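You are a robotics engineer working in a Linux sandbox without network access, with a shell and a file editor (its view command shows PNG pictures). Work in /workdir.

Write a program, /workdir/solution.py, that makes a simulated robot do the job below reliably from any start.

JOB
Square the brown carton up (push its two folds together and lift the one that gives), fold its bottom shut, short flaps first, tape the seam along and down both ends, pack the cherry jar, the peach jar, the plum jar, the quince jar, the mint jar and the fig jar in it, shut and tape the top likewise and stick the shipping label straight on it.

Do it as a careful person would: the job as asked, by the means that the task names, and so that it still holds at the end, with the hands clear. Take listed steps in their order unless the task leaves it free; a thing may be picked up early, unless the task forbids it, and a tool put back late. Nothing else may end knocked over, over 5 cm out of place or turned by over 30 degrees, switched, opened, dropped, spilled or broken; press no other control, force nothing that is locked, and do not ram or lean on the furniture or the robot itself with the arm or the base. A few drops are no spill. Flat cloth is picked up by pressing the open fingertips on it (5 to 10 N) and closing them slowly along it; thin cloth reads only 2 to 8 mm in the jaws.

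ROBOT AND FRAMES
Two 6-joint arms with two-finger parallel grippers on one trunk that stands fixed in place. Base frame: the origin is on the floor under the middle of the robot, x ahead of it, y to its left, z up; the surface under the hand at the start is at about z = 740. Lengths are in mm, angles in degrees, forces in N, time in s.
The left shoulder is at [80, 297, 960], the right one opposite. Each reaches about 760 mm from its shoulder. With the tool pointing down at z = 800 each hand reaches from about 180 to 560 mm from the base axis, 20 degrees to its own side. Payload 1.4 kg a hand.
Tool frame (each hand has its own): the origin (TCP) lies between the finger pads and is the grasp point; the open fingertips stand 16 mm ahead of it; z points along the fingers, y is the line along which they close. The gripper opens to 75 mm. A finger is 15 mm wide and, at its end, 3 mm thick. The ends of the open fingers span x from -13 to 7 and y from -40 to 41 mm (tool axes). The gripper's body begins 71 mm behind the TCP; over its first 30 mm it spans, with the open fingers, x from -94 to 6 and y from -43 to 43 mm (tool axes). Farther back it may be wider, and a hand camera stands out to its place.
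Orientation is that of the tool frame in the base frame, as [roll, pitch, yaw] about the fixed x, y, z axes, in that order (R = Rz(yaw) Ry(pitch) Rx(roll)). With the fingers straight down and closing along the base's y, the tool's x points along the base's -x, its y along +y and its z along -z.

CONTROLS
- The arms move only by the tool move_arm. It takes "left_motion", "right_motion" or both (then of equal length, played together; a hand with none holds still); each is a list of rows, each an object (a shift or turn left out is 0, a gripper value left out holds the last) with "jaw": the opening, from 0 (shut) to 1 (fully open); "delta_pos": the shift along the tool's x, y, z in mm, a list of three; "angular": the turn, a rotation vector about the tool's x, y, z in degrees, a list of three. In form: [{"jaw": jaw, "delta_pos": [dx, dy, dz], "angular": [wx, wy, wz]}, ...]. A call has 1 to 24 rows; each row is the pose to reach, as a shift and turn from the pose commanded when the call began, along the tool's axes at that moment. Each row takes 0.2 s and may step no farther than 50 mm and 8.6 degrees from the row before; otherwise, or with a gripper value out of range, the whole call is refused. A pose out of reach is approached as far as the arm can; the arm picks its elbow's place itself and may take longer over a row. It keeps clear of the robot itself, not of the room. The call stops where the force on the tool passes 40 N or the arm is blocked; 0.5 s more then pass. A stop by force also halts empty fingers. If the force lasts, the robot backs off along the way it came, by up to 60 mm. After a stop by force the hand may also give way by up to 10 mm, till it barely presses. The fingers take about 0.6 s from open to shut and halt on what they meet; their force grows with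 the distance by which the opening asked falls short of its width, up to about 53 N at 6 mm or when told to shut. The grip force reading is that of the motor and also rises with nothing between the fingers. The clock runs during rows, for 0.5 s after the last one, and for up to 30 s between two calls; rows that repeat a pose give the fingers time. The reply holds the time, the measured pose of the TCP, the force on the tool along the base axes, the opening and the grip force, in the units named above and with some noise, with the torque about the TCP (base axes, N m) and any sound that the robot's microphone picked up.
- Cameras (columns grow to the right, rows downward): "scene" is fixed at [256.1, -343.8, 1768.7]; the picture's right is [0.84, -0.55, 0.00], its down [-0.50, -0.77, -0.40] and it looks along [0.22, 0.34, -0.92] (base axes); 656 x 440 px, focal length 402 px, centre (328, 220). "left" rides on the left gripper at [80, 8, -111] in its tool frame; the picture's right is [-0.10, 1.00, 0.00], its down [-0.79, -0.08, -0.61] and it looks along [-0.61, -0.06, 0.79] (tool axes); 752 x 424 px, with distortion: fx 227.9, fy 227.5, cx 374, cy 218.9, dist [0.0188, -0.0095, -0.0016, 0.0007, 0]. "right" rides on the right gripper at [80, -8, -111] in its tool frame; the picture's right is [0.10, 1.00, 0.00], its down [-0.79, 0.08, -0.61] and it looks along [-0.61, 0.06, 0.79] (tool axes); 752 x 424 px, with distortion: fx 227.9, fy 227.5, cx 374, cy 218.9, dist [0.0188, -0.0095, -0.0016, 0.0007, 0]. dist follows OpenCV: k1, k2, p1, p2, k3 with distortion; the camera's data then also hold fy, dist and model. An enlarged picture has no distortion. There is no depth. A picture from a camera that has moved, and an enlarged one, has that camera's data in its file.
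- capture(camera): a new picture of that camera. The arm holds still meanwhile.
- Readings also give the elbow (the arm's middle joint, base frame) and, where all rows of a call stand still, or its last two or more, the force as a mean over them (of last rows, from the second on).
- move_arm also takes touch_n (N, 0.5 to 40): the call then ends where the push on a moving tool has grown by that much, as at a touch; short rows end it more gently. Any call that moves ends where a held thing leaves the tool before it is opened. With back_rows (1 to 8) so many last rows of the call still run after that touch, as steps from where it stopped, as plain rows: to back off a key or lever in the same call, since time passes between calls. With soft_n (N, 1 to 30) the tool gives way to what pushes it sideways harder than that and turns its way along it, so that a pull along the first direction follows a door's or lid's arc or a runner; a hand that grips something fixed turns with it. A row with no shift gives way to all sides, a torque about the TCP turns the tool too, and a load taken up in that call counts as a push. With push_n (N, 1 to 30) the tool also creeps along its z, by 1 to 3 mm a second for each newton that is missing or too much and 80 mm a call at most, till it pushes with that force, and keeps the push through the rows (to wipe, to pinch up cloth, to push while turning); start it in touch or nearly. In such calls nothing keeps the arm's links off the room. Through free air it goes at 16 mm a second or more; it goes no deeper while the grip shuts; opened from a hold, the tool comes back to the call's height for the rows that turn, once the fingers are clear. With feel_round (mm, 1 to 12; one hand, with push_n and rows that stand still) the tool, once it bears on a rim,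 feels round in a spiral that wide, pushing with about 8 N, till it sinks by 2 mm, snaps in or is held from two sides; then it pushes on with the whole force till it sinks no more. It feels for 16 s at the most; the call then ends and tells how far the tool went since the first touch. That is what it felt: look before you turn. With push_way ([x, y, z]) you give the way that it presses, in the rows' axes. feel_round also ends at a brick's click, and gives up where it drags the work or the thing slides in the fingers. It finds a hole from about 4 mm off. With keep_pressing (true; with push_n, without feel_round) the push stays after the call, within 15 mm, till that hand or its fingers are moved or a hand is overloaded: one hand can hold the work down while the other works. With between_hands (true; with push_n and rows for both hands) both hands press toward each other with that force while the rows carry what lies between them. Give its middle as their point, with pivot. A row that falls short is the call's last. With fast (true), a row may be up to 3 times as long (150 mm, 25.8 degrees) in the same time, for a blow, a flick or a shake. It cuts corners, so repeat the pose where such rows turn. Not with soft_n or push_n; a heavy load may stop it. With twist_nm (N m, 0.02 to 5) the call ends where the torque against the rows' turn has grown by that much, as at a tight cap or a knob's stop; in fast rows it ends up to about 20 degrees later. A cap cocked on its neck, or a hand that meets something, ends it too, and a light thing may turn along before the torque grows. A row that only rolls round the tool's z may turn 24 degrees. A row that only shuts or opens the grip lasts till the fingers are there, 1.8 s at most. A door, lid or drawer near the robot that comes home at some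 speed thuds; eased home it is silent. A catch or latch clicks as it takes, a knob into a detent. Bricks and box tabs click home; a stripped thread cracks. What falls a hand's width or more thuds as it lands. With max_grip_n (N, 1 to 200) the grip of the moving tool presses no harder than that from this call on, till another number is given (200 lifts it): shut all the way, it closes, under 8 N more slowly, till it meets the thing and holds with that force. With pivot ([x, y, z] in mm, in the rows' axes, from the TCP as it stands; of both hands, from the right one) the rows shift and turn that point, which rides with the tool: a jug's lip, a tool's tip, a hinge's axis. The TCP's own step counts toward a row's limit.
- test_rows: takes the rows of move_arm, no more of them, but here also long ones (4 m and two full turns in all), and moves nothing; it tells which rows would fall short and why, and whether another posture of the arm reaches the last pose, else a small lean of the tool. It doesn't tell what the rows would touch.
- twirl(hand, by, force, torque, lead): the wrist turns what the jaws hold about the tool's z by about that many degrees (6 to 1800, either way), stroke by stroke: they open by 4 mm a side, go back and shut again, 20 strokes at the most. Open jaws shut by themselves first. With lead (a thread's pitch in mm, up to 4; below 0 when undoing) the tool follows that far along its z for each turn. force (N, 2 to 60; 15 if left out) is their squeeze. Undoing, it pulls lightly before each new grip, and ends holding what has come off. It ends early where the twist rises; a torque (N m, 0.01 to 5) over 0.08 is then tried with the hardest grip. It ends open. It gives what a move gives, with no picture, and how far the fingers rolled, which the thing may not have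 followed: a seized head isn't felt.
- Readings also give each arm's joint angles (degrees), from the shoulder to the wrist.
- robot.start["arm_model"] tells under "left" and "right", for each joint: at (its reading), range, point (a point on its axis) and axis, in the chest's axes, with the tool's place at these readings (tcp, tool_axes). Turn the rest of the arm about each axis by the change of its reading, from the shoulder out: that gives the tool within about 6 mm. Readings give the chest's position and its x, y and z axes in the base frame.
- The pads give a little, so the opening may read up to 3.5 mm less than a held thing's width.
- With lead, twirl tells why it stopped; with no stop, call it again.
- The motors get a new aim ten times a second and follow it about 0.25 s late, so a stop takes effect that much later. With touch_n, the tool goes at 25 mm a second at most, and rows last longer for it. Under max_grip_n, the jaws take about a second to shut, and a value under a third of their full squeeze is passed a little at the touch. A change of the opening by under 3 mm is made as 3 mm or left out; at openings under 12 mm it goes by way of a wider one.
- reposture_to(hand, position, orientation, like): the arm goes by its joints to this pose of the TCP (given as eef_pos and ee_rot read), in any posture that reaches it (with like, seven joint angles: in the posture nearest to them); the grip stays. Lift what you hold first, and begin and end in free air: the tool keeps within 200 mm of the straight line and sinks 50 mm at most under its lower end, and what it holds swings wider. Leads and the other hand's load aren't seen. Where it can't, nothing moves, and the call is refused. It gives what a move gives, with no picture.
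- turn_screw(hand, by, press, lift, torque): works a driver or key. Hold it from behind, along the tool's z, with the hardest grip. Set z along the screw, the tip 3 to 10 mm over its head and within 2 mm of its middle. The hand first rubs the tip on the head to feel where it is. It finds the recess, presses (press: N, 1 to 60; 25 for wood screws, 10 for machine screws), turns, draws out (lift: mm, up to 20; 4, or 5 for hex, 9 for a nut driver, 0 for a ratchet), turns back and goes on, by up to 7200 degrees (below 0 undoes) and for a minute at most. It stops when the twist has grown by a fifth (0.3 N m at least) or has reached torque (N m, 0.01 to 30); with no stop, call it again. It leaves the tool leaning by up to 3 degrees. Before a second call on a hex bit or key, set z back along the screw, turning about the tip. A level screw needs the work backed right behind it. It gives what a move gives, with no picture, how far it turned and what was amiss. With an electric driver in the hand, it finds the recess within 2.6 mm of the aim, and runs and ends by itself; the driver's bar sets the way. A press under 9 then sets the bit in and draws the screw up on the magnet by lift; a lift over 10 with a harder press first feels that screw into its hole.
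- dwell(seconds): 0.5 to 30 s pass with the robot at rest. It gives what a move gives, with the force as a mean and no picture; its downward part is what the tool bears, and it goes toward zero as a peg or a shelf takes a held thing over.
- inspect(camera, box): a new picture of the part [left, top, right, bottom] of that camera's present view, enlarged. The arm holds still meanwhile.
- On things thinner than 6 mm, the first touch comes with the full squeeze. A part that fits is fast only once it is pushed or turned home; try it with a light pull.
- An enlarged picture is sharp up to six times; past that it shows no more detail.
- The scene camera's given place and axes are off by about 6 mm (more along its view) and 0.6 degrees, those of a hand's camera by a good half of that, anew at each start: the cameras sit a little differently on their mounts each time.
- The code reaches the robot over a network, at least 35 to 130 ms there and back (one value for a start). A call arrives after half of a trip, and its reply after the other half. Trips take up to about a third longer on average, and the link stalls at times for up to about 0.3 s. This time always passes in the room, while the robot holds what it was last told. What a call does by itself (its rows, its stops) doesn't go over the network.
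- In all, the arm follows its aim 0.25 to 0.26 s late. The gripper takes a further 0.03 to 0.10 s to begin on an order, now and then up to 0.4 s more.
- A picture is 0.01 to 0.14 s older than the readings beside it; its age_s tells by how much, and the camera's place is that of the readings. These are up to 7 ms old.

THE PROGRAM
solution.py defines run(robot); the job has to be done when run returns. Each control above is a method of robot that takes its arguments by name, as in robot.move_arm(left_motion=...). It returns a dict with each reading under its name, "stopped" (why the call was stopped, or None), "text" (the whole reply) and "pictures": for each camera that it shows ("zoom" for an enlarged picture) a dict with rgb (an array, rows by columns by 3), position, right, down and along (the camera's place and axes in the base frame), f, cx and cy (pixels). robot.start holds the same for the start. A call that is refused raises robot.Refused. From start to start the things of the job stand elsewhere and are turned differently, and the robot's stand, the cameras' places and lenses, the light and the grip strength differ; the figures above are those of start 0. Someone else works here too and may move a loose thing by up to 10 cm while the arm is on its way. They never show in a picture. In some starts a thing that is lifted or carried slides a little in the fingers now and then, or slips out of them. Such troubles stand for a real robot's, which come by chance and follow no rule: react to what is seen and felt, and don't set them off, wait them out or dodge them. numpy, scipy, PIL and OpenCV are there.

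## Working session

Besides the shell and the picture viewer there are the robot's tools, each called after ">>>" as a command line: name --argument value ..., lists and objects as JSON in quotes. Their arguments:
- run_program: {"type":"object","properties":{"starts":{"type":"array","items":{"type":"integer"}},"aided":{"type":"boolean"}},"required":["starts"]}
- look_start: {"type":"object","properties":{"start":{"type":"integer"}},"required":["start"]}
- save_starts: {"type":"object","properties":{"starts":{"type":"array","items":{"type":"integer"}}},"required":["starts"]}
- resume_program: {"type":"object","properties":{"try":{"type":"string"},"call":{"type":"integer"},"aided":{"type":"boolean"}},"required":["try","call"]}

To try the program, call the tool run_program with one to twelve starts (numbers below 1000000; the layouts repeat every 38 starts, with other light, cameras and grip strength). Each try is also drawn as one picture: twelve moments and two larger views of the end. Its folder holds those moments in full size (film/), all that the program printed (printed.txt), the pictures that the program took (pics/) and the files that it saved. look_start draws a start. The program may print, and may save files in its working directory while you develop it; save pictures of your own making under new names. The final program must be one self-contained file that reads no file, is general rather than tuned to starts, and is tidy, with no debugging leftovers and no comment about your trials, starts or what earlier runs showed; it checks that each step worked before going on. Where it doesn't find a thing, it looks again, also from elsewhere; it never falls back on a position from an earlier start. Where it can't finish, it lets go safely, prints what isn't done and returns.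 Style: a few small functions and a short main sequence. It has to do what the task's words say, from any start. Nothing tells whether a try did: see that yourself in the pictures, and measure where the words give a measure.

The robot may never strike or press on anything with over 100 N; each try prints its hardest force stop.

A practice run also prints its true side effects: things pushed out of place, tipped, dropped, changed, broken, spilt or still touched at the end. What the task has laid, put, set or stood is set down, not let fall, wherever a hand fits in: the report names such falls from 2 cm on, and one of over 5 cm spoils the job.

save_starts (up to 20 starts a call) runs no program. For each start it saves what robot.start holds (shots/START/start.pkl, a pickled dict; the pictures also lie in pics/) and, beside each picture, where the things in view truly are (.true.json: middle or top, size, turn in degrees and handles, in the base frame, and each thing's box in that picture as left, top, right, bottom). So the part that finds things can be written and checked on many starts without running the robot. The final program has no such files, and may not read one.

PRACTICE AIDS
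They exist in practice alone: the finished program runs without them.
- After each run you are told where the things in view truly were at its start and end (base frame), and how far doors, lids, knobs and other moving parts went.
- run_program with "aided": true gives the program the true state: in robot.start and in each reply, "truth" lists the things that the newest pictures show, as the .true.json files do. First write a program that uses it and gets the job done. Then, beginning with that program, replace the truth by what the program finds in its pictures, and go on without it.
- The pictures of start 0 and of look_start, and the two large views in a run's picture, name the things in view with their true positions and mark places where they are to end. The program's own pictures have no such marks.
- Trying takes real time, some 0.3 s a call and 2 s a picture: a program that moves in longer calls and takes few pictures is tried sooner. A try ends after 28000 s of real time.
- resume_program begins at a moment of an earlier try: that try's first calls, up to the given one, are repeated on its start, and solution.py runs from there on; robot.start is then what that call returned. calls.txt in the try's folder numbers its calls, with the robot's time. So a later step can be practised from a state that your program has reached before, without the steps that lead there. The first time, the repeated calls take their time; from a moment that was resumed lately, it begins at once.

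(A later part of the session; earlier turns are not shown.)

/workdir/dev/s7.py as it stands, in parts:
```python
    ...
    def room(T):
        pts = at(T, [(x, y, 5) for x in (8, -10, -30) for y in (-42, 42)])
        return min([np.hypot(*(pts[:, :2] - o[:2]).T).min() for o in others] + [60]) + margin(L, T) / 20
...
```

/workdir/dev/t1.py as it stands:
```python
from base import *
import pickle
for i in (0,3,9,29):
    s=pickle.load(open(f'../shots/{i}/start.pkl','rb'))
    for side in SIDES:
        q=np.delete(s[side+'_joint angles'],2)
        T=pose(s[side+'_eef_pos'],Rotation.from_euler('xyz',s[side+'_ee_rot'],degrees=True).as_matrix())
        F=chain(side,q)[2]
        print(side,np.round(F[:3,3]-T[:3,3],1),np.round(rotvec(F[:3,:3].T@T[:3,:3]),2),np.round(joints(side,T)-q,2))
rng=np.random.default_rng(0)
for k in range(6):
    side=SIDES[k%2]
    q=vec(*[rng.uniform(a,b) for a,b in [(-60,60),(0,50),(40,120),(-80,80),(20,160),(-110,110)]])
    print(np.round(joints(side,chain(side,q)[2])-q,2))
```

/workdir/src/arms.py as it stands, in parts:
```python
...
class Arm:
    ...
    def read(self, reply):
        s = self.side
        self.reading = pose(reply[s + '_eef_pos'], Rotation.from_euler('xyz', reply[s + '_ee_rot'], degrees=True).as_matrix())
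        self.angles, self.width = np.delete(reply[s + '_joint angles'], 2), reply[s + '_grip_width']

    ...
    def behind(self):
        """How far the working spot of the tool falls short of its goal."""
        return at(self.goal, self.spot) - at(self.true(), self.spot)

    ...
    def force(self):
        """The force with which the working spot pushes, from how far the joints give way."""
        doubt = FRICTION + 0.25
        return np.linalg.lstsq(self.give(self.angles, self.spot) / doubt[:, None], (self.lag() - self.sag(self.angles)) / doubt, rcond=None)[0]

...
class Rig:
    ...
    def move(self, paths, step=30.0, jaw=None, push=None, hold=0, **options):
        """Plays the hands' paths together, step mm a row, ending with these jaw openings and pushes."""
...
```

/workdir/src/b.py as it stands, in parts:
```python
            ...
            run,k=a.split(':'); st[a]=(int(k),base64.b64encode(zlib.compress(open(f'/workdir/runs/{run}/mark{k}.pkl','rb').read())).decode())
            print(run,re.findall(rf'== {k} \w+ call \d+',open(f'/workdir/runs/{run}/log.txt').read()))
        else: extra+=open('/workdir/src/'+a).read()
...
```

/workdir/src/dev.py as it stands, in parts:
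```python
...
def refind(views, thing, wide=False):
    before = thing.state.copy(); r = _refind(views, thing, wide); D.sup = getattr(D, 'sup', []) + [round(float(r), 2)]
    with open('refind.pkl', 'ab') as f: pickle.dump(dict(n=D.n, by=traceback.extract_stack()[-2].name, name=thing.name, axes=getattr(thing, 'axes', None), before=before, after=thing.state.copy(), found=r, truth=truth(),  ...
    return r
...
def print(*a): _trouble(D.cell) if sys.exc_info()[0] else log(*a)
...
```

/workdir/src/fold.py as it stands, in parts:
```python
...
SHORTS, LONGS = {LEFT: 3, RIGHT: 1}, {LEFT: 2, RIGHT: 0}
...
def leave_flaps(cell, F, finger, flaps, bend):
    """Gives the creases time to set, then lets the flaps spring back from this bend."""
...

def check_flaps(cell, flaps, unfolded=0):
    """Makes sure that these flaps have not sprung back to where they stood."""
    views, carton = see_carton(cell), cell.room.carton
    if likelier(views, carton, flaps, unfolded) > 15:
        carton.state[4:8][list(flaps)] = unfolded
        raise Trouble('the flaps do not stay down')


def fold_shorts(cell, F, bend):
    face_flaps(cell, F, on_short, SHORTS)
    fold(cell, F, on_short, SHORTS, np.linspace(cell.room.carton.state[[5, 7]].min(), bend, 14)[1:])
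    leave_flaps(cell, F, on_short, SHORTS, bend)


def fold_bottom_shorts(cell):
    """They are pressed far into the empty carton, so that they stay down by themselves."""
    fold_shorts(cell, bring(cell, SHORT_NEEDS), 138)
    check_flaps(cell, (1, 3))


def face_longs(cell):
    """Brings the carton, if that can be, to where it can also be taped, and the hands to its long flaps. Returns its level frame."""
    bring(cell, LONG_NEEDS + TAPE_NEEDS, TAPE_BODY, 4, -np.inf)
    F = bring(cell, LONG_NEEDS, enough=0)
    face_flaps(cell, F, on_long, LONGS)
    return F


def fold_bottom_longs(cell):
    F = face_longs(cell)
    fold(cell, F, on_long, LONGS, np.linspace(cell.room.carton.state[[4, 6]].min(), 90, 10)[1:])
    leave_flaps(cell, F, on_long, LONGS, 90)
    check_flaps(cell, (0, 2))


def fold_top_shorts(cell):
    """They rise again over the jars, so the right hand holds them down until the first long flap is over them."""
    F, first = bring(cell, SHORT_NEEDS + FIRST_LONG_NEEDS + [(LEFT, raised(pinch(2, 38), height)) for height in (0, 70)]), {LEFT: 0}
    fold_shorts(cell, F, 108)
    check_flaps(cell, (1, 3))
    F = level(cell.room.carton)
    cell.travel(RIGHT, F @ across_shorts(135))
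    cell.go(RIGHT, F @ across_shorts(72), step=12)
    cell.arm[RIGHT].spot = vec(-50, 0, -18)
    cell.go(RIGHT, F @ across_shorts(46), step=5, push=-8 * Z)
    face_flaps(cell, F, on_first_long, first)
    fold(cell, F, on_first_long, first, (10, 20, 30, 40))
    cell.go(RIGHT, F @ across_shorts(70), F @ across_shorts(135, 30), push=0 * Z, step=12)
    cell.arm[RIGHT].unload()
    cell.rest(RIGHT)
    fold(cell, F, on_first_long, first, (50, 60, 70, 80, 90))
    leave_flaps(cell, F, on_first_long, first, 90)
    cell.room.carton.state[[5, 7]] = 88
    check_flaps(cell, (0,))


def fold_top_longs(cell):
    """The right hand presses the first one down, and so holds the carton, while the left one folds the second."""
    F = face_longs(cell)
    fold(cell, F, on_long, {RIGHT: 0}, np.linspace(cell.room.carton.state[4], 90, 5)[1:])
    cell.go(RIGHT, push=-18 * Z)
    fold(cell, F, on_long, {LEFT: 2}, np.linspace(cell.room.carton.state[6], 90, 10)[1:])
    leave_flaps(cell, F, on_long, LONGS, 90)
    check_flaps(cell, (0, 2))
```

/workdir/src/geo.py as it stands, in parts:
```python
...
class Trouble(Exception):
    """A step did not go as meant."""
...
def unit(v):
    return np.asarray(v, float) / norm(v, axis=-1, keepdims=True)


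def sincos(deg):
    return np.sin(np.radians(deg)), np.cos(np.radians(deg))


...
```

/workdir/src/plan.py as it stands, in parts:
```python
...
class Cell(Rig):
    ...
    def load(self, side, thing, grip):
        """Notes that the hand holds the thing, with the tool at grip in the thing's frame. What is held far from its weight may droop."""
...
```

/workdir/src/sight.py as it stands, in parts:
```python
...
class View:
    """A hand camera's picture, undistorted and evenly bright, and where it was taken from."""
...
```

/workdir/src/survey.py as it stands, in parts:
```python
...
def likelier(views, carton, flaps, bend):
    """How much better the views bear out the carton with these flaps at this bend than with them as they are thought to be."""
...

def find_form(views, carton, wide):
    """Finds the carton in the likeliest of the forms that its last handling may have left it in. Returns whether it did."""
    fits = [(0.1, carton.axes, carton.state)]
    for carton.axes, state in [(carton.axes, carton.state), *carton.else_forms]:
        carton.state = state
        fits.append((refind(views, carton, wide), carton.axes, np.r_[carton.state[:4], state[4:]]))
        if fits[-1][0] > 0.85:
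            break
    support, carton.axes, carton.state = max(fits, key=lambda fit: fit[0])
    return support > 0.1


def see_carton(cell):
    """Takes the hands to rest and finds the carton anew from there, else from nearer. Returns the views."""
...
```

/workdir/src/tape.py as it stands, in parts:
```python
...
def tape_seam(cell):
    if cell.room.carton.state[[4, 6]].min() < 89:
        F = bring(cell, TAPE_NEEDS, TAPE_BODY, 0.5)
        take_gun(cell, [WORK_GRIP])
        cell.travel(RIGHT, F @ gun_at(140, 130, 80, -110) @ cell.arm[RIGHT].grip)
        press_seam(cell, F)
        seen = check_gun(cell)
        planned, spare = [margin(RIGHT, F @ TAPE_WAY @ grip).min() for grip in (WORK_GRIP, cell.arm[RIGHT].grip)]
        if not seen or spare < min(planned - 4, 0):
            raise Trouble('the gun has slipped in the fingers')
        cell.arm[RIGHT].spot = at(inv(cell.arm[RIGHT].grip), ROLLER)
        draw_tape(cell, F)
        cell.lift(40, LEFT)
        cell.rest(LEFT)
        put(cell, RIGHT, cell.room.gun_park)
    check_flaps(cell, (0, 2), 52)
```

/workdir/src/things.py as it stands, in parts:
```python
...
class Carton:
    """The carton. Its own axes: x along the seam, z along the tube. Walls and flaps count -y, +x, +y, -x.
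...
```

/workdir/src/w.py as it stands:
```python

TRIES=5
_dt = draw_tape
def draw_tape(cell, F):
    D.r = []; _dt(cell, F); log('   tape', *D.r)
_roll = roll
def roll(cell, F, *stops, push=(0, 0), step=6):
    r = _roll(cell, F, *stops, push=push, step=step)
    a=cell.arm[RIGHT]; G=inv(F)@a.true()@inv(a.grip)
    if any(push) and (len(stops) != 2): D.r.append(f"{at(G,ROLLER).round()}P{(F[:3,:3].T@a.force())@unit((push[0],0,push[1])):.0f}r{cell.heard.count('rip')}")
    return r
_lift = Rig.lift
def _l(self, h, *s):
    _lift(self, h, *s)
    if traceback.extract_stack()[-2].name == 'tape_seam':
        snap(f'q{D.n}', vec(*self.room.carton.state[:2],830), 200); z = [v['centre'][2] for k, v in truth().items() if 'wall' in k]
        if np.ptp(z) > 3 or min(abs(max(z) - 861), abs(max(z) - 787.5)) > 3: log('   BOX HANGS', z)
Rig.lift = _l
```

```bash
cd /workdir/src; cat sight.py | sed -n 1,199p
```

```text
# ---------------------------------------------------------------- seeing

JITTER = vec(1, 1, 1, 0.25, 0.25, 0.25)
# Finger and body of a hand as corners in tool axes; a finger's y counts from its pad.
FINGER = np.array([(x, y, z) for x, t, z in ((7, 3, 16), (-11, 3, 16), (9, 9, -12), (-45, 9, -20), (9, 24, -55), (-90, 24, -55)) for y in (0, t)], float)
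PALM = np.vstack([grid((-94, 7), (-44, 44), (-62, -90)), grid((-75, -13), (-32, 32), (-190,))])
CAMERA = grid((62, 108), (-24, 24), (-105, -150))


def hand_parts(width):
    return [(FINGER + (0, width / 2, 0)) * (1, k, 1) for k in (1, -1)] + [PALM, CAMERA]


class View:
    """A hand camera's picture, undistorted and evenly bright, and where it was taken from."""

    def __init__(self, arm, other, picture):
        self.arm, self.faults, self.shake = arm, faults(arm.side, arm.angles), np.zeros(6)
        self.tool = nudged(arm.reading, self.faults[:, :6] @ arm.slack())
        axes = frame(picture['along'], picture['right'])
        self.mount = inv(arm.reading) @ pose(picture['position'], axes)
        self.lens = np.array([[picture['f'], 0, picture['cx']], [0, picture.get('fy', picture['f']), picture['cy']], [0, 0, 1]])
        maps = cv2.initUndistortRectifyMap(self.lens, picture.get('dist'), None, self.lens, picture['rgb'].shape[1::-1], cv2.CV_32F)
        rgb = cv2.GaussianBlur(cv2.remap(picture['rgb'].astype('f4'), *maps, cv2.INTER_CUBIC, borderMode=cv2.BORDER_REPLICATE), (0, 0), 0.6)
        self.clear = self.unhidden(rgb.shape[:2], other)
        self.rgb = rgb * np.float32(105 / rgb.mean())

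    def unhidden(self, shape, other):
        """Which pixels neither the hand's own parts, a jar in it nor the other hand cover."""
        own = [at(self.camera() @ inv(self.mount), part) for part in hand_parts(self.arm.width)[:3] + [self.arm.load] * isinstance(self.arm.thing, Jar)]
        hidden = np.zeros(shape, np.uint8)
        for part in own + [at(other.true(), part) for part in hand_parts(other.width)]:
            pixels, depth = self.project(part)
            if (depth > 20).sum() > 2:
                cv2.fillConvexPoly(hidden, cv2.convexHull(pixels[depth > 20].astype(np.int32)), 1)
        hidden[[0, -1]] = hidden[:, [0, -1]] = 1
        return cv2.dilate(hidden, np.ones((9, 9))) == 0

    def camera(self, twist=0):
        return nudged(self.tool, self.faults @ self.arm.fault + self.shake + twist) @ self.mount

    def project(self, points, twist=0):
        local = at(inv(self.camera(twist)), points) @ self.lens.T
        return local[..., :2] / np.maximum(local[..., 2:], 1), local[..., 2]

    def sample(self, image, points):
        """The image's values at these points of the room, and whether each is in view."""
        pixels, depth = self.project(points)
        u, v = np.moveaxis(np.clip(pixels + 0.5, 0, np.array(self.clear.shape[::-1]) - 1).astype(int), -1, 0)
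        return image[v, u], self.clear[v, u] & (depth > 20)


def tint(view, colour):
    """A map of the view from -1 (surely not this colour) to 1 (surely so)."""
    r, g, b = view.rgb.transpose(2, 0, 1)
    total = r + g + b + 20
    warm, red = (r - b) / total, (r - g) / total
    scores = {'card': lambda: np.minimum((warm - 0.03) / 0.04, (0.2 - red) / 0.04), 'red': lambda: ((r - 2 * g + b) / total - 0.12) / 0.08,
              'white': lambda: (view.rgb.min(2) - 125) / 45, 'teal': lambda: np.minimum((-warm - 0.04) / 0.03, (-red - 0.045) / 0.025),
              'jar': lambda: np.maximum(r - 0.85 * np.minimum(g, b), g - b - 0.12 * total) / total / 0.04,
              'gold': lambda: 1 - np.abs(cv2.cvtColor(view.rgb, cv2.COLOR_RGB2HSV)[..., 0] - 46) / 15}
    return np.clip(scores[colour](), -1, 1)


def normals(faces):
    return unit(np.cross(faces[:, 1] - faces[:, 0], faces[:, 2] - faces[:, 1]))


def covering(faces, eye, points):
    """Where on the sight line from the eye (0) to each point (1) the nearest face lies; inf if there is none."""
    rays, corners, n = (points - eye).T, faces - eye, normals(faces)
    sides = np.cross(corners, np.roll(corners, -1, 1)) @ rays
    share = (n * corners[:, 0]).sum(1)[:, None] / np.minimum(n @ rays, -1e-9)
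    return np.where((sides <= 0).all(1), share, np.inf).min(0)


class Outline:
    """Points on the edges of a thing that a view should show, each with the direction across its edge."""

    def __init__(self, view, thing, state, spacing):
        faces, self.thing, self.eye = thing.faces(state), thing, view.camera()[:3, 3]
        n, ends = normals(faces), np.roll(faces, -1, 1)
        lengths = norm(ends - faces, axis=2)
        lit = ((self.eye - faces[:, 0]) * n).sum(1) > 0
        lit &= (lengths[:, :2].min(1) > 4) | (n[:, 2] > 0.5)
        counts = (np.round(lengths / spacing + 0.2) * lit[:, None]).astype(int).ravel()
        self.face, self.corner = np.divmod(np.repeat(np.arange(len(counts)), counts), faces.shape[1])
        self.share = np.concatenate([(np.arange(c) + 0.5) / max(c, 1) for c in counts])[:, None]
        self.faces, self.points = faces[lit], self.at(faces)
        self.across = unit(np.cross((ends - faces)[self.face, self.corner], n[self.face]))
        self.shown = self.cover(-0.3) > 0.985
        self.rim = np.isinf(self.cover(0.8))
        self.along = unit((ends - faces)[self.face, self.corner])

    def at(self, faces):
        return (1 - self.share) * faces[self.face, self.corner] + self.share * np.roll(faces, -1, 1)[self.face, self.corner]

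    def cover(self, offset):
        return covering(self.faces, self.eye, self.points + offset * self.across) if len(self.points) else np.zeros(0)

    def probes(self, offset):
        """Pairs of points just inside and just outside the thing's rim."""
        good = self.rim & np.isfinite(self.cover(-offset)) & np.isinf(self.cover(offset))
        return (self.points + np.multiply.outer((-offset, offset), self.across))[:, good]


def contrast(views, thing, moves, offsets):
    """For each of these moves of the thing: how many probes of its rim the views bear out, and how many they show."""
    borne, shown = np.zeros((2, len(moves)))
    for view in views:
        outline, image = Outline(view, thing, thing.state, max(10, 2.5 * offsets[0])), tint(view, thing.colour)
        probes = np.hstack([outline.probes(offset) for offset in offsets])
        for part in np.array_split(np.arange(len(moves)), len(moves) // 2000 + 1):
            (inner, seen), (outer, also) = [view.sample(image, at(moves[part], p)) for p in probes]
            borne[part] += (seen * also * (inner - outer) / 2).sum(1)
            shown[part] += (seen * also).sum(1)
    return borne, shown


def moves_about(centre, shifts, turns):
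    moves = np.tile(np.eye(4), (len(turns), 1, 1))
    moves[:, :3, :3] = Rotation.from_rotvec(turns, degrees=True).as_matrix()
    moves[:, :3, 3] = centre - moves[:, :3, :3] @ centre + shifts
    return moves


def spread(bounds, steps):
    return grid(*[step * np.arange(-(bound // step), bound // step + 1) for bound, step in zip(bounds, steps)])


def search(views, thing, radius, swing, step):
    """The shift (x, y, yaw) within these bounds that lays the thing's rim best on the views."""
    size = np.ptp(thing.faces(thing.state).reshape(-1, 3), axis=0).max()
    steps = vec(step, step, np.degrees(2 * step / size))
    shifts = spread((radius, radius, swing), steps)
    borne, shown = contrast(views, thing, moves_about(vec(*thing.state[:2], 0), shifts * (1, 1, 0), shifts * Z), (step, 2.5 * step))
    return shifts[(borne - 0.15 * shown - 0.05 * norm(shifts / steps, axis=1)).argmax()]


def aim_error(view, thing):
    """The twist of the hand, about its camera, that lays the thing's rim best on the view."""
    camera = view.camera()
    turns = spread((11, 11, 8), (1.2, 1.2, 2)) @ camera[:3, :3].T
    moves = moves_about(camera[:3, 3], 0, turns)
    borne, shown = contrast([view], thing, moves, (10, 25))
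    return gap(view.tool, inv(moves[(borne - 0.15 * shown - 0.1 * norm(turns, axis=1)).argmax()]) @ view.tool)


def edges(view, outline, reach):
    """Finds the picture's edge within reach pixels of each point: which are in view, which were found, where, and their normals."""
    start, depth = view.project(outline.points)
    normal = unit(view.project(outline.points + 0.1 * outline.along)[0] - start + 1e-9) @ [[0, 1], [-1, 0]]
    steps = np.arange(-reach - 3, reach + 3.01, 0.25)
    u, v = np.moveaxis(start[:, None] + steps[:, None] * normal[:, None], -1, 0).astype('f4')
    profile, shade, clear = [cv2.remap(image, u, v, cv2.INTER_LINEAR) for image in (view.rgb, tint(view, outline.thing.colour), view.clear.astype('f4'))]
    if reach > 4:
        slope = -60 * gaussian_filter1d(shade, reach, axis=1, order=1) * reach * outline.rim[:, None]
    else:
        slope = 4 * norm(gaussian_filter1d(profile, 2, axis=1, order=1), axis=2) * (np.roll(shade, 10, 1) > -0.5)
    peaks = (slope >= np.roll(slope, 1, 1)) & (slope > np.roll(slope, -1, 1)) & (np.abs(steps) <= reach)
    best = (slope * peaks * np.exp(-(steps / reach) ** 2)).argmax(1)
    seen = outline.shown & (depth > 30) & (clear[:, len(steps) // 2] > 0.9)
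    return seen, seen & ((slope * peaks * clear)[np.arange(len(best)), best] > 9), start + steps[best, None] * normal, normal


def refine(view, thing, doubt, shake=0, reaches=(6, 4, 3, 2, 2)):
    """Fits the thing's state, and the arms' faults as far as doubt (the covariance of both) allows, to the view's edges.

    Returns the change of state and faults, its covariance, and the share of the rim that lies on an edge.
    """
    n, first = len(thing.state), 24 * SIDES.index(view.arm.side)
    prior, twisting = block_diag(doubt, np.diag(JITTER ** 2)), np.zeros((6, n + 54))
    twisting[:, n + first:n + first + 24], twisting[:, -6:] = view.faults, np.eye(6)
    x, after, support = np.r_[np.zeros(n + 48), shake + np.zeros(6)], prior, 0.0
    for reach in reaches:
        view.shake, state = twisting @ x, thing.state + x[:n]
        outline = Outline(view, thing, state, 7)
        if not outline.shown.any():
            break
        seen, found, target, normal = edges(view, outline, reach)

        def miss(points, twist=0):
            return ((target - view.project(points, twist)[0]) * normal).sum(1)[found]

        error = miss(outline.points)
        J = np.array([error - miss(outline.points, d) for d in 0.01 * np.eye(6)]).T @ twisting / 0.01
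        for k in np.flatnonzero(doubt.diagonal()[:n]):
            J[:, k] = (error - miss(outline.at(thing.faces(state + 0.01 * np.eye(n)[k])))) / 0.01
        dx = np.zeros_like(x)
        for scale in (reach, reach / 2, reach / 4):
            weight = np.where(outline.rim[found], 1.0, 0.3) / (1 + ((error - J @ dx) / scale) ** 2) / max(1, scale)
            after = np.linalg.solve(np.eye(len(x)) + prior @ (J.T * weight) @ J, prior)
            dx = after @ (J.T * weight) @ (error + J @ x) - x
        x = x + dx
        support = (outline.rim[found] & (np.abs(error - J @ dx) < 1.2)).sum() / max((seen & outline.rim).sum(), thing.fewest)
    view.shake = np.zeros(6)
    return x[:-6], after[:-6, :-6], support
```

```bash
cd /workdir/src; cat > /tmp/t2.py <<'E'
from o import *
import zlib,os
def records(run):
    f=open(f'/workdir/runs/{run}/refind.pkl','rb'); out=[]
    while True:
        try: out.append(pickle.load(f))
        except EOFError: return out
def rebuild(run,rec,idx):
    vs=[]
    for k in rec['views']:
        name=[n for n,p in idx.items() if k['side'] in n and norm(p-k['at'])<1e-3]
        if not name: return None
        # several pictures may share a place: take the one nearest in order
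        base=name[0] if len(name)==1 else None
        if base is None: return None
        p=json.load(open(base+'.json')); rgb=cv2.imread(base+'.png')[:,:,::-1]
        v=View.__new__(View); v.arm=types.SimpleNamespace(side=k['side'],fault=k['fault']); v.__dict__.update({a:k[a] for a in('tool','faults','mount','lens')}); v.shake=np.zeros(6)
        maps = cv2.initUndistortRectifyMap(v.lens, np.array(p['dist']), None, v.lens, rgb.shape[1::-1], cv2.CV_32F)
        rgb = cv2.GaussianBlur(cv2.remap(rgb.astype('f4'), *maps, cv2.INTER_CUBIC, borderMode=cv2.BORDER_REPLICATE), (0, 0), 0.6)
        v.rgb=rgb*np.float32(105/rgb.mean()); v.clear=np.unpackbits(np.frombuffer(zlib.decompress(k['clear']),np.uint8))[:424*752].reshape(424,752)>0; vs.append(v)
    return vs
def index(run): return {f[:-5]:np.array(json.load(open(f))['position']) for f in glob.glob(f'/workdir/runs/{run}/pics/*.json')}
E
cat > /tmp/t3.py <<'E'
exec(open('/tmp/t2.py').read())
import re,sys
for run in sorted(r.split('/')[-1] for r in glob.glob('/workdir/runs/09[69]*')+glob.glob('/workdir/runs/100*')):
    log=open(f'/workdir/runs/{run}/log.txt').read(); recs=[r for r in records(run) if r['by']=='find_form']; idx=index(run); out=[]
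    for m in re.finditer(r'likelier (\(.*?\)) (\d+) (-?\d+)\n(?:.*\n)*? ?\[(\d+)\] (?:s\d+|tr\d+) .*',log):
        n=int(m[4]); rec=[r for r in recs if r['n']<n][-1]; flaps=eval(m[1]); vs=rebuild(run,rec,idx)
        if vs is None or n-rec['n']>3: continue
        c=Carton(np.r_[rec['after'][:4],rec['before'][4:]]); c.axes=rec['axes']; t=rec['truth']
        est=[max(range(-10,111,10),key=lambda b:likelier(vs,c,(k,),b)) for k in flaps]
        tr=sorted(round(v['now']) for k,v in t.items() if 'flap' in k and 'now' in v and (('left' in k or 'right' in k)==(flaps[0]==1)))
        out.append(f'{flaps[0]}:{m[3]} {est} T{tr}'.replace(', ',','))
    print(run[2:3],run[9:],' | '.join(out),flush=True)
E
OMP_NUM_THREADS=1 timeout 550 python3 -c "exec(open('/tmp/t3.py').read())"
```

```text
6 12 1:-122 [80,80] T[83,84] | 0:-182 [10,50] T[0,53,53] | 0:-74 [80,80] T[1,90,90] | 1:-235 [90,90] T[87,87] | 0:-411 [50,70] T[52,52] | 0:-171 [80,80] T[90,90]
6 13 
6 17 1:-61 [90,60] T[0,85,85] | 0:-156 [0,60] T[2,53,53] | 0:14 [80,80] T[1,90,90] | 1:-204 [90,90] T[87,87] | 0:-371 [50,60] T[52,52] | 0:-129 [70,80] T[90,90]
6 19 1:-94 [70,80] T[85,85] | 0:-224 [50,50] T[53,53]Traceback (most recent call last):
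  File "<string>", line 1, in <module>
    exec(open('/tmp/t3.py').read())
    ~~~~^^^^^^^^^^^^^^^^^^^^^^^^^^^
  File "<string>", line 4, in <module>
  File "<string>", line 4, in records
FileNotFoundError: [Errno 2] No such file or directory: '/workdir/runs/096_start2/refind.pkl'
```

```bash
cd /workdir/src; ./e <<'E'
fn('fold.py','fold','''def fold(cell, F, finger, flaps, last, first=None):
    """Folds the flaps in from where they stand, or from the first bend, to the last. Fingertips that trail push harder, and are waited for."""
    arms, ks, state = [cell.arm[side] for side in flaps], np.array(list(flaps.values())), cell.room.carton.state[4:8]
    forces, bends = np.array([max(norm(arm.push), 3) for arm in arms]), np.maximum(state[ks], first or -90)
    waits, trailing = np.zeros(len(ks)), np.zeros(len(ks), bool)
    while bends.min() < last or trailing.any():
        bends = np.minimum(bends + 10.3 * ~trailing, last)
        s, c = sincos(bends[:, None])
        ways = -(c * OUT[ks] + s * Z) @ F[:3, :3].T
        cell.move({side: F @ finger(k, bend) for side, k, bend in zip(flaps, ks, bends)}, step=7, push=dict(zip(flaps, forces[:, None] * ways)))
        lags = np.array([arm.behind() @ way for arm, way in zip(arms, ways)])
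        forces, trailing = np.clip(forces + 0.4 * lags, 0, np.minimum(7 + bends / 8, 18)), lags > 7 + 2 * waits
        waits += trailing
        state[ks] = np.maximum(state[ks], 0.6 * (bends - 8.5))
        if waits.max() > 3:
            break
    amiss = (waits > 3) | (forces + [arm.force() @ way for arm, way in zip(arms, ways)] < 5)
    if amiss.any():
        state[ks[amiss]] = 0
        raise Trouble('a flap jams, or has slipped from the fingertips')
''')
fn('fold.py','check_flaps','''def check_flaps(cell, flaps, unfolded=0, allowed=-20):
    """Makes sure that these flaps have not sprung back to where they stood."""
    views, carton = see_carton(cell), cell.room.carton
    if likelier(views, carton, flaps, unfolded) > allowed:
        carton.state[4:8][list(flaps)] = unfolded
        raise Trouble('the flaps do not stay down')
''')
sub('tape.py','check_flaps(cell, (0, 2), 52)','check_flaps(cell, (0, 2), 52, 15)')
sub('fold.py','np.linspace(cell.room.carton.state[[5, 7]].min(), bend, 14)[1:])','bend)')
sub('fold.py','SHORT_NEEDS), 138)','SHORT_NEEDS), 141)')
fn('fold.py','fold_bottom_longs','''def fold_bottom_longs(cell):
    """If they jam, the short flaps have risen into their way, and are pressed in again."""
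    carton = cell.room.carton
    if carton.state[5] < 75 and carton.state[[4, 6]].max() < 30:
        fold_bottom_shorts(cell)
    F = face_longs(cell)
    try:
        fold(cell, F, on_long, LONGS, 90)
    except Trouble:
        carton.state[[5, 7]] = 70
        raise
    leave_flaps(cell, F, on_long, LONGS, 90)
    check_flaps(cell, (0, 2))
''')
sub('fold.py','first, (10, 20, 30, 40))','first, 41)')
sub('fold.py','first, (50, 60, 70, 80, 90))','first, 90, 41)')
sub('fold.py','np.linspace(cell.room.carton.state[4], 90, 5)[1:])','90)')
sub('fold.py','np.linspace(cell.room.carton.state[6], 90, 10)[1:])','90)')
E
cat >> w.py <<'E'
_fold = fold
def fold(cell, F, finger, flaps, last, first=None):
    rec = []; mv = Rig.move
    def m(self, *a, **k):
        mv(self, *a, **k); rec.append([(round(self.arm[s].behind() @ unit(p + 1e-9)), round(norm(p)), round(self.arm[s].force() @ unit(p + 1e-9))) for s, p in k['push'].items()])
    Rig.move = m
    try: _fold(cell, F, finger, flaps, last, first)
    finally:
        Rig.move = mv; r = np.array(rec)
        if len(r): log('   fold', finger.__name__[3:], last, 'n', len(r), *[f'lag{r[:, j, 0].max()}/{r[-1, j, 0]} f{r[-1, j, 1]},{r[-1, j, 2]}' for j in range(r.shape[1])]); open('folds.txt', 'a').write(f'{finger.__name__} {last} {r.transpose(1, 2, 0).tolist()}\n')
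E
cat /tmp/t1.py; sed -n 1,160p room.py
```

```text
from o import *
c,vs=views_of('099_start18',99); r=c.room; vs=vs[:30]
sp=vec(218,285)+spread((20,20),(2,2)); print(r.inland(vec(218,285,0)), r.clearance(vec(218,285,750)[None,None]))
for v in vs:
    s=lid_scores([v],sp); u,z=v.project(vec(218,285,801))
    if v.sample(v.rgb,vec(218,285,801))[1]: print(v.name,u.round(),round(z),s.max().round(2),sp[s.argmax()])
s=lid_scores(vs,sp); print(s.max(),sp[s.argmax()])
mont([cv2.resize(cv2.getRectSubPix(bgr(v),(120,120),tuple(v.project(vec(218,285,801))[0].tolist())),None,fx=2,fy=2) for v in vs if v.sample(v.rgb,vec(218,285,801))[1]],6)


# ---------------------------------------------------------------- the room

def likeliest(views, thing, shifts, offsets):
    """The state among these shifts that lays the thing's rim best on the views, and how well it does."""
    borne, shown = contrast(views, thing, moves_about(vec(*thing.state[:2], 0), shifts * (1, 1, 0), shifts * Z), offsets)
    score = borne / (shown + shown.max() / 8 + 1)
    return thing.state + shifts[score.argmax()], score.max()


def pinpoint(views, thing):
    """Fits the thing, whose state is nearly right, to the views that show it well. Returns the best support."""
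    n, best = len(thing.state), 0.0
    doubt = np.diag(np.r_[thing.spread(), np.zeros(48)] ** 2)
    for view in views:
        x, after, support = refine(view, thing, doubt)
        if support > 0.5:
            thing.state, doubt = thing.state + x[:n], after
        best = max(best, support)
    return best


def refind(views, thing, wide=False):
    """Fits a known thing anew, where it was, moved off by a hand's width or, if wide, more. Returns its support, or 0 if it is not seen."""
    before, fits = thing.state, []
    for radius, swing, step in ((12, 6, 4), (120, thing.swing, 8), (240, 90, 13))[:2 + wide]:
        thing.state = before + np.r_[search(views, thing, radius, swing, step), np.zeros(len(before) - 3)]
        fits.append((pinpoint(views, thing), thing.state))
        if fits[-1][0] > 0.8:
            break
    support, thing.state = max(fits + [(0.6, before)], key=lambda fit: fit[0])
    return support * (support > 0.6)


def lid_scores(views, spots, T=placed(0, 0, 0)):
    """How much the views show the pale lid and golden rim of a jar with pose T, moved to each spot."""
    ring, tops = disc(0, 0, 0, 1) @ T[:3, :3].T, np.pad(spots, ((0, 0), (0, 1))) + at(T, LID * Z)
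    borne = shown = 0
    for view in views:
        ray = view.camera()[:3, 3] - tops
        (inner, seen), (rim, also) = [view.sample(view.rgb, tops[:, None] + r * ring) for r in (11, 21)]
        signs = np.clip([(inner[..., 2] - rim[..., 2]) / (inner[..., 2] + rim[..., 2] + 20) / 0.18,
                         (rim[..., 0] - rim[..., 2]) / (rim.sum(-1) + 20) / 0.1 + 0.9,
                         (inner.min(-1) / (inner.max(-1) + 20) - 0.4) / 0.12], -1, 1).min(0)
        weight = (500 * np.maximum(ray @ T[:3, 2], 0) / norm(ray, axis=1) ** 2) ** 2 * (seen & also).all(1)
        borne, shown = borne + weight * (signs.mean(1) - 0.7 * signs.std(1)), shown + weight
    return borne / (shown + 0.5)


def body_scores(views, spots, yaws):
    """How much the views show the outline of a jar that lies at each of these yaws and spots."""
    centres = np.column_stack([spots, np.full(len(spots), TABLE + 25)])
    s, c = np.array(sincos(np.r_[0, 0, 0, 180, 180, 180, 30:151:30, 210:331:30]))[..., None]
    along, (borne, shown) = np.r_[[-0.6, 0, 0.6] * 2, [1] * 5, [-1] * 5], np.zeros((2, len(yaws), len(spots)))
    for view in views:
        ray, image = (view.camera()[:3, 3] - centres)[:, None], tint(view, 'jar')
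        for k, axis in enumerate(rot(Z, yaw) @ X for yaw in yaws):
            aside = unit(np.cross(ray, axis))
            rim = c * aside + s * np.sign(ray @ axis)[..., None] * np.cross(aside, axis)
            (inner, seen), (outer, also) = [view.sample(image, centres[:, None] + r * rim + h * np.outer(along, axis)) for r, h in ((20, 26), (29, 35))]
            borne[k] += (seen * also * (inner - outer)).sum(1) / 2
            shown[k] += (seen * also).sum(1)
    return borne / (shown + 4)


def lid_end(views, state):
    """How much the views bear out that a jar which lies here has its lid toward this yaw."""
    T, band = placed(*state) @ Jar.FALLEN, disc(0, 0, 55, 23, 24)[8:17]
    gold = np.mean([np.prod(view.sample(tint(view, 'gold'), at(T, band)), 0) for view in views])
    return gold + lid_scores(views, spread((6, 6), (2, 2)), T).max()


class Room:
    """The table and what is known to stand on it."""
    SPOTS = grid(np.arange(150, 850, 5), np.arange(-700, 700, 5))

    def __init__(self):
        self.carton = self.gun = self.gun_home = self.gun_park = self.label = self.board = self.rim = None
        self.jars, self.packed, self.lifted, self.kept = [], [], [], []

    def things(self):
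        return [thing for thing in (self.carton, self.gun, self.label, self.board, *self.jars) if thing and thing not in self.lifted]

    def clearance(self, points, but=(), radii=0):
        """How far each set of points, or balls, keeps from all things but these."""
        return np.min([(distance(points, *part) - radii).min(-1) for thing in self.things() if thing not in but for part in thing.solids()], 0)

    def inland(self, points):
        """How far each point lies inside the table's edge."""
        along = unit(np.roll(self.rim, -1, 0) - self.rim)
        d = points[..., None, :2] - self.rim
        return (along[:, 0] * d[..., 1] - along[:, 1] * d[..., 0]).min(-1)

    def vacant(self, points):
        """How far each point lies inside the table's edge and off what is kept free."""
        return np.min([self.inland(points), *[distance(points, *part) - 40 for part in self.kept]], 0)

    def find_table(self, views):
        samples = [view.sample(tint(view, 'teal'), np.column_stack([self.SPOTS, np.full(len(self.SPOTS), TABLE)])) for view in views]
        teal, seen = sum((shade > 0) & seen for shade, seen in samples), sum(seen for _, seen in samples)
        top = cv2.morphologyEx(((teal > 0.75 * seen) & (teal > 0)).reshape(140, -1).astype(np.uint8), cv2.MORPH_OPEN, np.ones((5, 5)))
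        self.rim = cv2.approxPolyDP(cv2.convexHull(self.SPOTS[top.ravel() > 0].astype('f4')), 5, True)[:, 0].astype(float)

    def find_fixtures(self, views):
        """Looks for those of the gun, the label and the sheet that are not yet found."""
        def found(thing, bounds, steps, offsets):
            thing.state, score = likeliest(views, thing, spread(bounds, steps), offsets)
            return thing if score > 0.28 and pinpoint(views, thing) > 0.7 else None

        self.board = self.board or found(Board((680, 0, 0)), (220, 300, 40), (14, 20, 5), (12, 25))
        self.label = self.label or found(Label((550, 0, 0)), (290, 640, 60), (13, 13, 15), (7, 14))
        self.gun = self.gun or found(Gun(likeliest(views, Hub((450, 0, 0)), spread((320, 650, 0), (8, 8, 1)), (6, 10))[0]), (8, 8, 180), (4, 4, 2), (5, 9))

    def free(self, spots, but):
        """Those of the spots at which a jar has room."""
        return spots[(self.inland(spots) > 10) & (self.clearance(np.column_stack([spots, np.full(len(spots), TABLE + 10)])[:, None], but) > 15)]

    def likeliest_lid(self, views, spots, but=()):
        """The free one of these spots over which the views best show a lid, and how well they do."""
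        spots = self.free(spots, but)
        if not len(spots):
            return None, 0
        spots = spots[lid_scores(views, spots).argmax()] + spread((5, 5), (1, 1))
        scores = lid_scores(views, spots)
        return spots[scores >= scores.max() - 0.1].mean(0), scores.max()

    def find_jars(self, views, count):
        while len(self.jars) < count:
            spot, score = self.likeliest_lid(views, self.SPOTS)
            if score < 0.22:
                break
            self.jars.append(Jar((*spot, 0)))

    def find_fallen(self, views, jar, radius, swing):
        """Finds a jar on its side within these bounds; returns whether the views show it."""
        state = jar.state
        for reach, step, turns in ((radius, 5, np.arange(-swing, swing, 10)), (5, 1, np.arange(-10, 11, 2))):
            spots, yaws = np.vstack([state[:2], self.free(state[:2] + spread((reach, reach), (step, step)), [jar])]), state[2] + turns
            scores = body_scores(views, spots, yaws) - norm(spots - jar.state[:2], axis=1) / 1000
            yaw, spot = np.nonzero(scores >= scores.max() - 0.05 * (step == 1))
            state = vec(*spots[spot].mean(0), yaws[yaw].mean())
        if scores.max() > 0.3:
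            jar.state, jar.lying = state, True
        return scores.max() > 0.3

    def renew(self, views, thing, hidden_stays=False):
        """Finds a known thing anew; returns whether the views show it. With hidden_stays, a jar whose place is hidden is not sought elsewhere."""
        if thing not in self.jars:
            return refind(views, thing)
        if thing.lying:
            return self.find_fallen(views, thing, 20, 15)
        for radius, least in ((12, 0.25), (140, 0.4)):
            spot, score = self.likeliest_lid(views, thing.state[:2] + spread((radius, radius), (3, 3)), [thing])
            if score > least:
                thing.state = vec(*spot, thing.state[2])
                return True
            if score > -0.05 and radius == 12 and hidden_stays:
                break
        return False
```

```bash
cd /workdir/src; sed -i 's/round(z)/z.round()/' /tmp/t1.py; OMP_NUM_THREADS=1 python3 -c "exec(open('/tmp/t1.py').read())"; cat plan.py
```

```text
15.806656648852876 [59.3]
003_right [487. 197.] 638.0 0.17 [226. 275.]
044_right [498. 183.] 539.0 0.06 [226. 285.]
0.20146597088709137 [226. 275.]


# ---------------------------------------------------------------- keeping clear

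def hand_points(width):
    """Points on the skin of a hand with its jaws this wide open, in tool axes: 24 on the fingers, then the rest."""
    finger = np.vstack([np.linspace(FINGER[k], FINGER[k + 4], 3) for k in (1, 3, 5, 7)]) + (0, width / 2, 0)
    return np.vstack([finger, finger * (1, -1, 1), grid((-94, -60, -27, 7), (-44, 0, 44), (-68, -90)), grid((-75, -13), (-32, 32), (-125, -160, -195)), CAMERA])


def limb(side, T, width, load=np.zeros((0, 3))):
    """Hand, load and forearm as balls: their centres and radii."""
    hand = at(T, np.vstack([hand_points(width), load]))
    return np.concatenate([hand, forearm(side, joints(side, T))], -2), np.r_[np.zeros(hand.shape[-2]), [42] * 6]


def apart(one, other):
    """The gap between two limbs."""
    return (norm(one[0][..., None, :] - other[0][..., None, :, :], axis=-1) - one[1][:, None] - other[1]).min((-1, -2))


def merit(ease, enough):
    """Ease counts for nothing past enough, and much where it is scant."""
    return np.minimum(ease, enough) + 8 * np.minimum(ease - 4, 0)


def frames(spots, z=TABLE):
    """The poses of these rows of x, y and yaw."""
    return moves_about(np.zeros(3), spots * (1, 1, 0) + z * Z, spots * Z)


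def mirrored(side, target, azimuth, dip, spin, distance):
    """A gaze that is given for the left hand, for either hand."""
    k = SIGN[side]
    return gaze(vec(*target) * (1, k, 1), k * azimuth, dip, k * spin, distance)


REST = {side: mirrored(side, (440, 20, 790), -55, 40, 15, 520) for side in SIDES}
OTHER = {LEFT: RIGHT, RIGHT: LEFT}


class Cell(Rig):
    """The robot in its room."""

    def __init__(self, robot):
        super().__init__(robot)
        self.room = Room()

    def view(self, side):
        return View(self.arm[side], self.arm[OTHER[side]], self.call('capture', camera=side)['pictures'][side])

    def load(self, side, thing, grip):
        """Notes that the hand holds the thing, with the tool at grip in the thing's frame. What is held far from its weight may droop."""
        arm = self.arm[side]
        arm.thing, arm.grip, arm.load = thing, grip, at(inv(grip), thing.outline())
        arm.weight, arm.centre = thing.weight, at(inv(grip), thing.centre)
        if arm.centre[0] < -60:
            arm.load = np.vstack([arm.load, arm.load @ rot(Y, 22).T])
        self.room.lifted.append(thing)

    def release(self, side, place, opening):
        """Lets go of what the hand holds, which now stands at this x, y and yaw."""
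        arm = self.arm[side]
        arm.thing.state = vec(*place)
        self.room.lifted.remove(arm.thing)
        arm.unload()
        self.grip(side, opening)

    def ease(self, side, poses, but=(), width=0):
        """About how many degrees or double millimetres the arm has to spare at each pose, before its limits, the table or a thing."""
        centres, radii = limb(side, poses, width)
        return np.minimum(margin(side, poses), np.minimum(self.room.clearance(centres, but, radii), centres[..., 24:, 2].min(-1) - TABLE + 6) / 2)

    def easiest(self, side, options, but=(), width=0, costs=0, enough=15):
        """The index and ease of the best of these options, each of which is some poses that are all needed."""
        eases = self.ease(side, np.array(options), but, width).min(1)
        best = (merit(eases, enough) - costs).argmax()
        return best, eases[best]

    def freedom(self, side, poses, width):
        """How far the arm and its load keep from the table, the things and the other arm at each pose."""
        other = self.arm[OTHER[side]]
        centres, radii = own = limb(side, poses, width, self.arm[side].load)
        gaps = self.room.clearance(centres, (), radii), centres[..., 2].min(-1) - TABLE, apart(own, limb(other.side, other.goal, other.jaw, other.load)) - 25
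        return np.min(gaps, 0)

    def travel(self, side, T, jaw=None):
        """Takes the hand to T through free air."""
        A, width = self.goal(side), max(self.arm[side].jaw, jaw or 0)
        if norm(gap(A, T)) < 0.1 and jaw in (None, self.arm[side].jaw):
            return
        if margin(side, T) < -6:
            raise Trouble(f'the {side} hand cannot reach its work')
        exits, entries = [[[]] + [[B] for B in (raised(E, 40), raised(E, 90), raised(E, 160), E @ pose((0, 0, -70)), sweep(side, E, REST[side], 2)[0])
                                  if margin(side, B) > 3] for E in (A, T)]

        def rated(stops):
            path = np.array([P for a, b in zip([A] + stops, stops + [T]) for P in sweep(side, a, b)])
            room = np.minimum(self.freedom(side, path, width), 6 * margin(side, path) + 10)
            return (np.maximum(28 - room, 0) ** 2).sum() / 20 + len(path), room, path

        ways = [rated([])]
        if ways[0][1].min() < 28:
            ways += [rated(first + middle + last) for first in exits for last in entries for middle in ([], [REST[side]])]
        _, room, path = min(ways, key=lambda way: way[0])
        if room.min() < min(0, room[0], room[-1]) - 3:
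            raise Trouble(f'the {side} hand has no free way')
        self.go(side, *path, jaw=jaw, push=(0, 0, 0), step=45)
        if norm(self.arm[side].force()) > 14:
            self.settle(side)
            self.go(side, T)

    def rest(self, *sides):
        for side in sides or SIDES:
            self.travel(side, REST[side], jaw=None if self.arm[side].thing else 0)

    def look(self, side, target, distance=330, skew=0, slope=70):
        """A view of the target, as near to this skew from the arm's own direction and to this slope as the arm can."""
        azimuth = bearing(target - SHOULDER[side]) + skew
        ways = grid((-30, 0, 30), (70, 60, 50, 40), (-40, 0, 40), (0, 80))
        options = [[gaze(target, azimuth + aside, dip, spin, distance + more)] for aside, dip, spin, more in ways]
        self.travel(side, options[self.easiest(side, options, costs=np.abs(ways - (0, slope, 0, 0)) @ (0.02, 0.2, 0.02, 0.05))[0]][0])
        return self.view(side)

    def look_round(self, side, spot, distance):
        """Views of a spot on the table from three sides."""
        return [self.look(side, vec(*spot[:2], TABLE + 30), distance, skew, 50) for skew in (-50, 0, 50)]

    def best_place(self, spots, z, needs, body, but, feet, costs=0, width=0, enough=18):
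        """Of these places for a thing, the one at which the hands' needs (side, pose in the thing's frame) and its body fit best, and how well."""
        places, pairs, needs = frames(spots, z), [T for side, T in needs if side == BOTH], [need for need in needs if need[0] != BOTH]
        scores = np.min([margin(side, places @ T) for side, T in needs] + [self.room.vacant(at(places, feet)).min(1) / 2], 0)
        costs = costs + 0 * scores
        rank = merit(scores, enough) - costs
        best = (-np.inf, None, None)
        for part in np.array_split(np.argsort(-rank), len(rank) // 200 + 1):
            if rank[part[0]] <= best[0]:
                break
            F = places[part]
            eases = np.min([scores[part], self.room.clearance(at(F, body), but) / 2, *[self.ease(side, F @ T, but, width) for side, T in needs],
                            *[(apart(limb(LEFT, F @ A, 0), limb(RIGHT, F @ B, 0)) - 35) / 2 for A, B in pairs]], 0)
            merits = merit(eases, enough) - costs[part]
            best = max(best, (merits.max(), spots[part[merits.argmax()]], eases[merits.argmax()]), key=lambda entry: entry[0])
        return best[1:]
```

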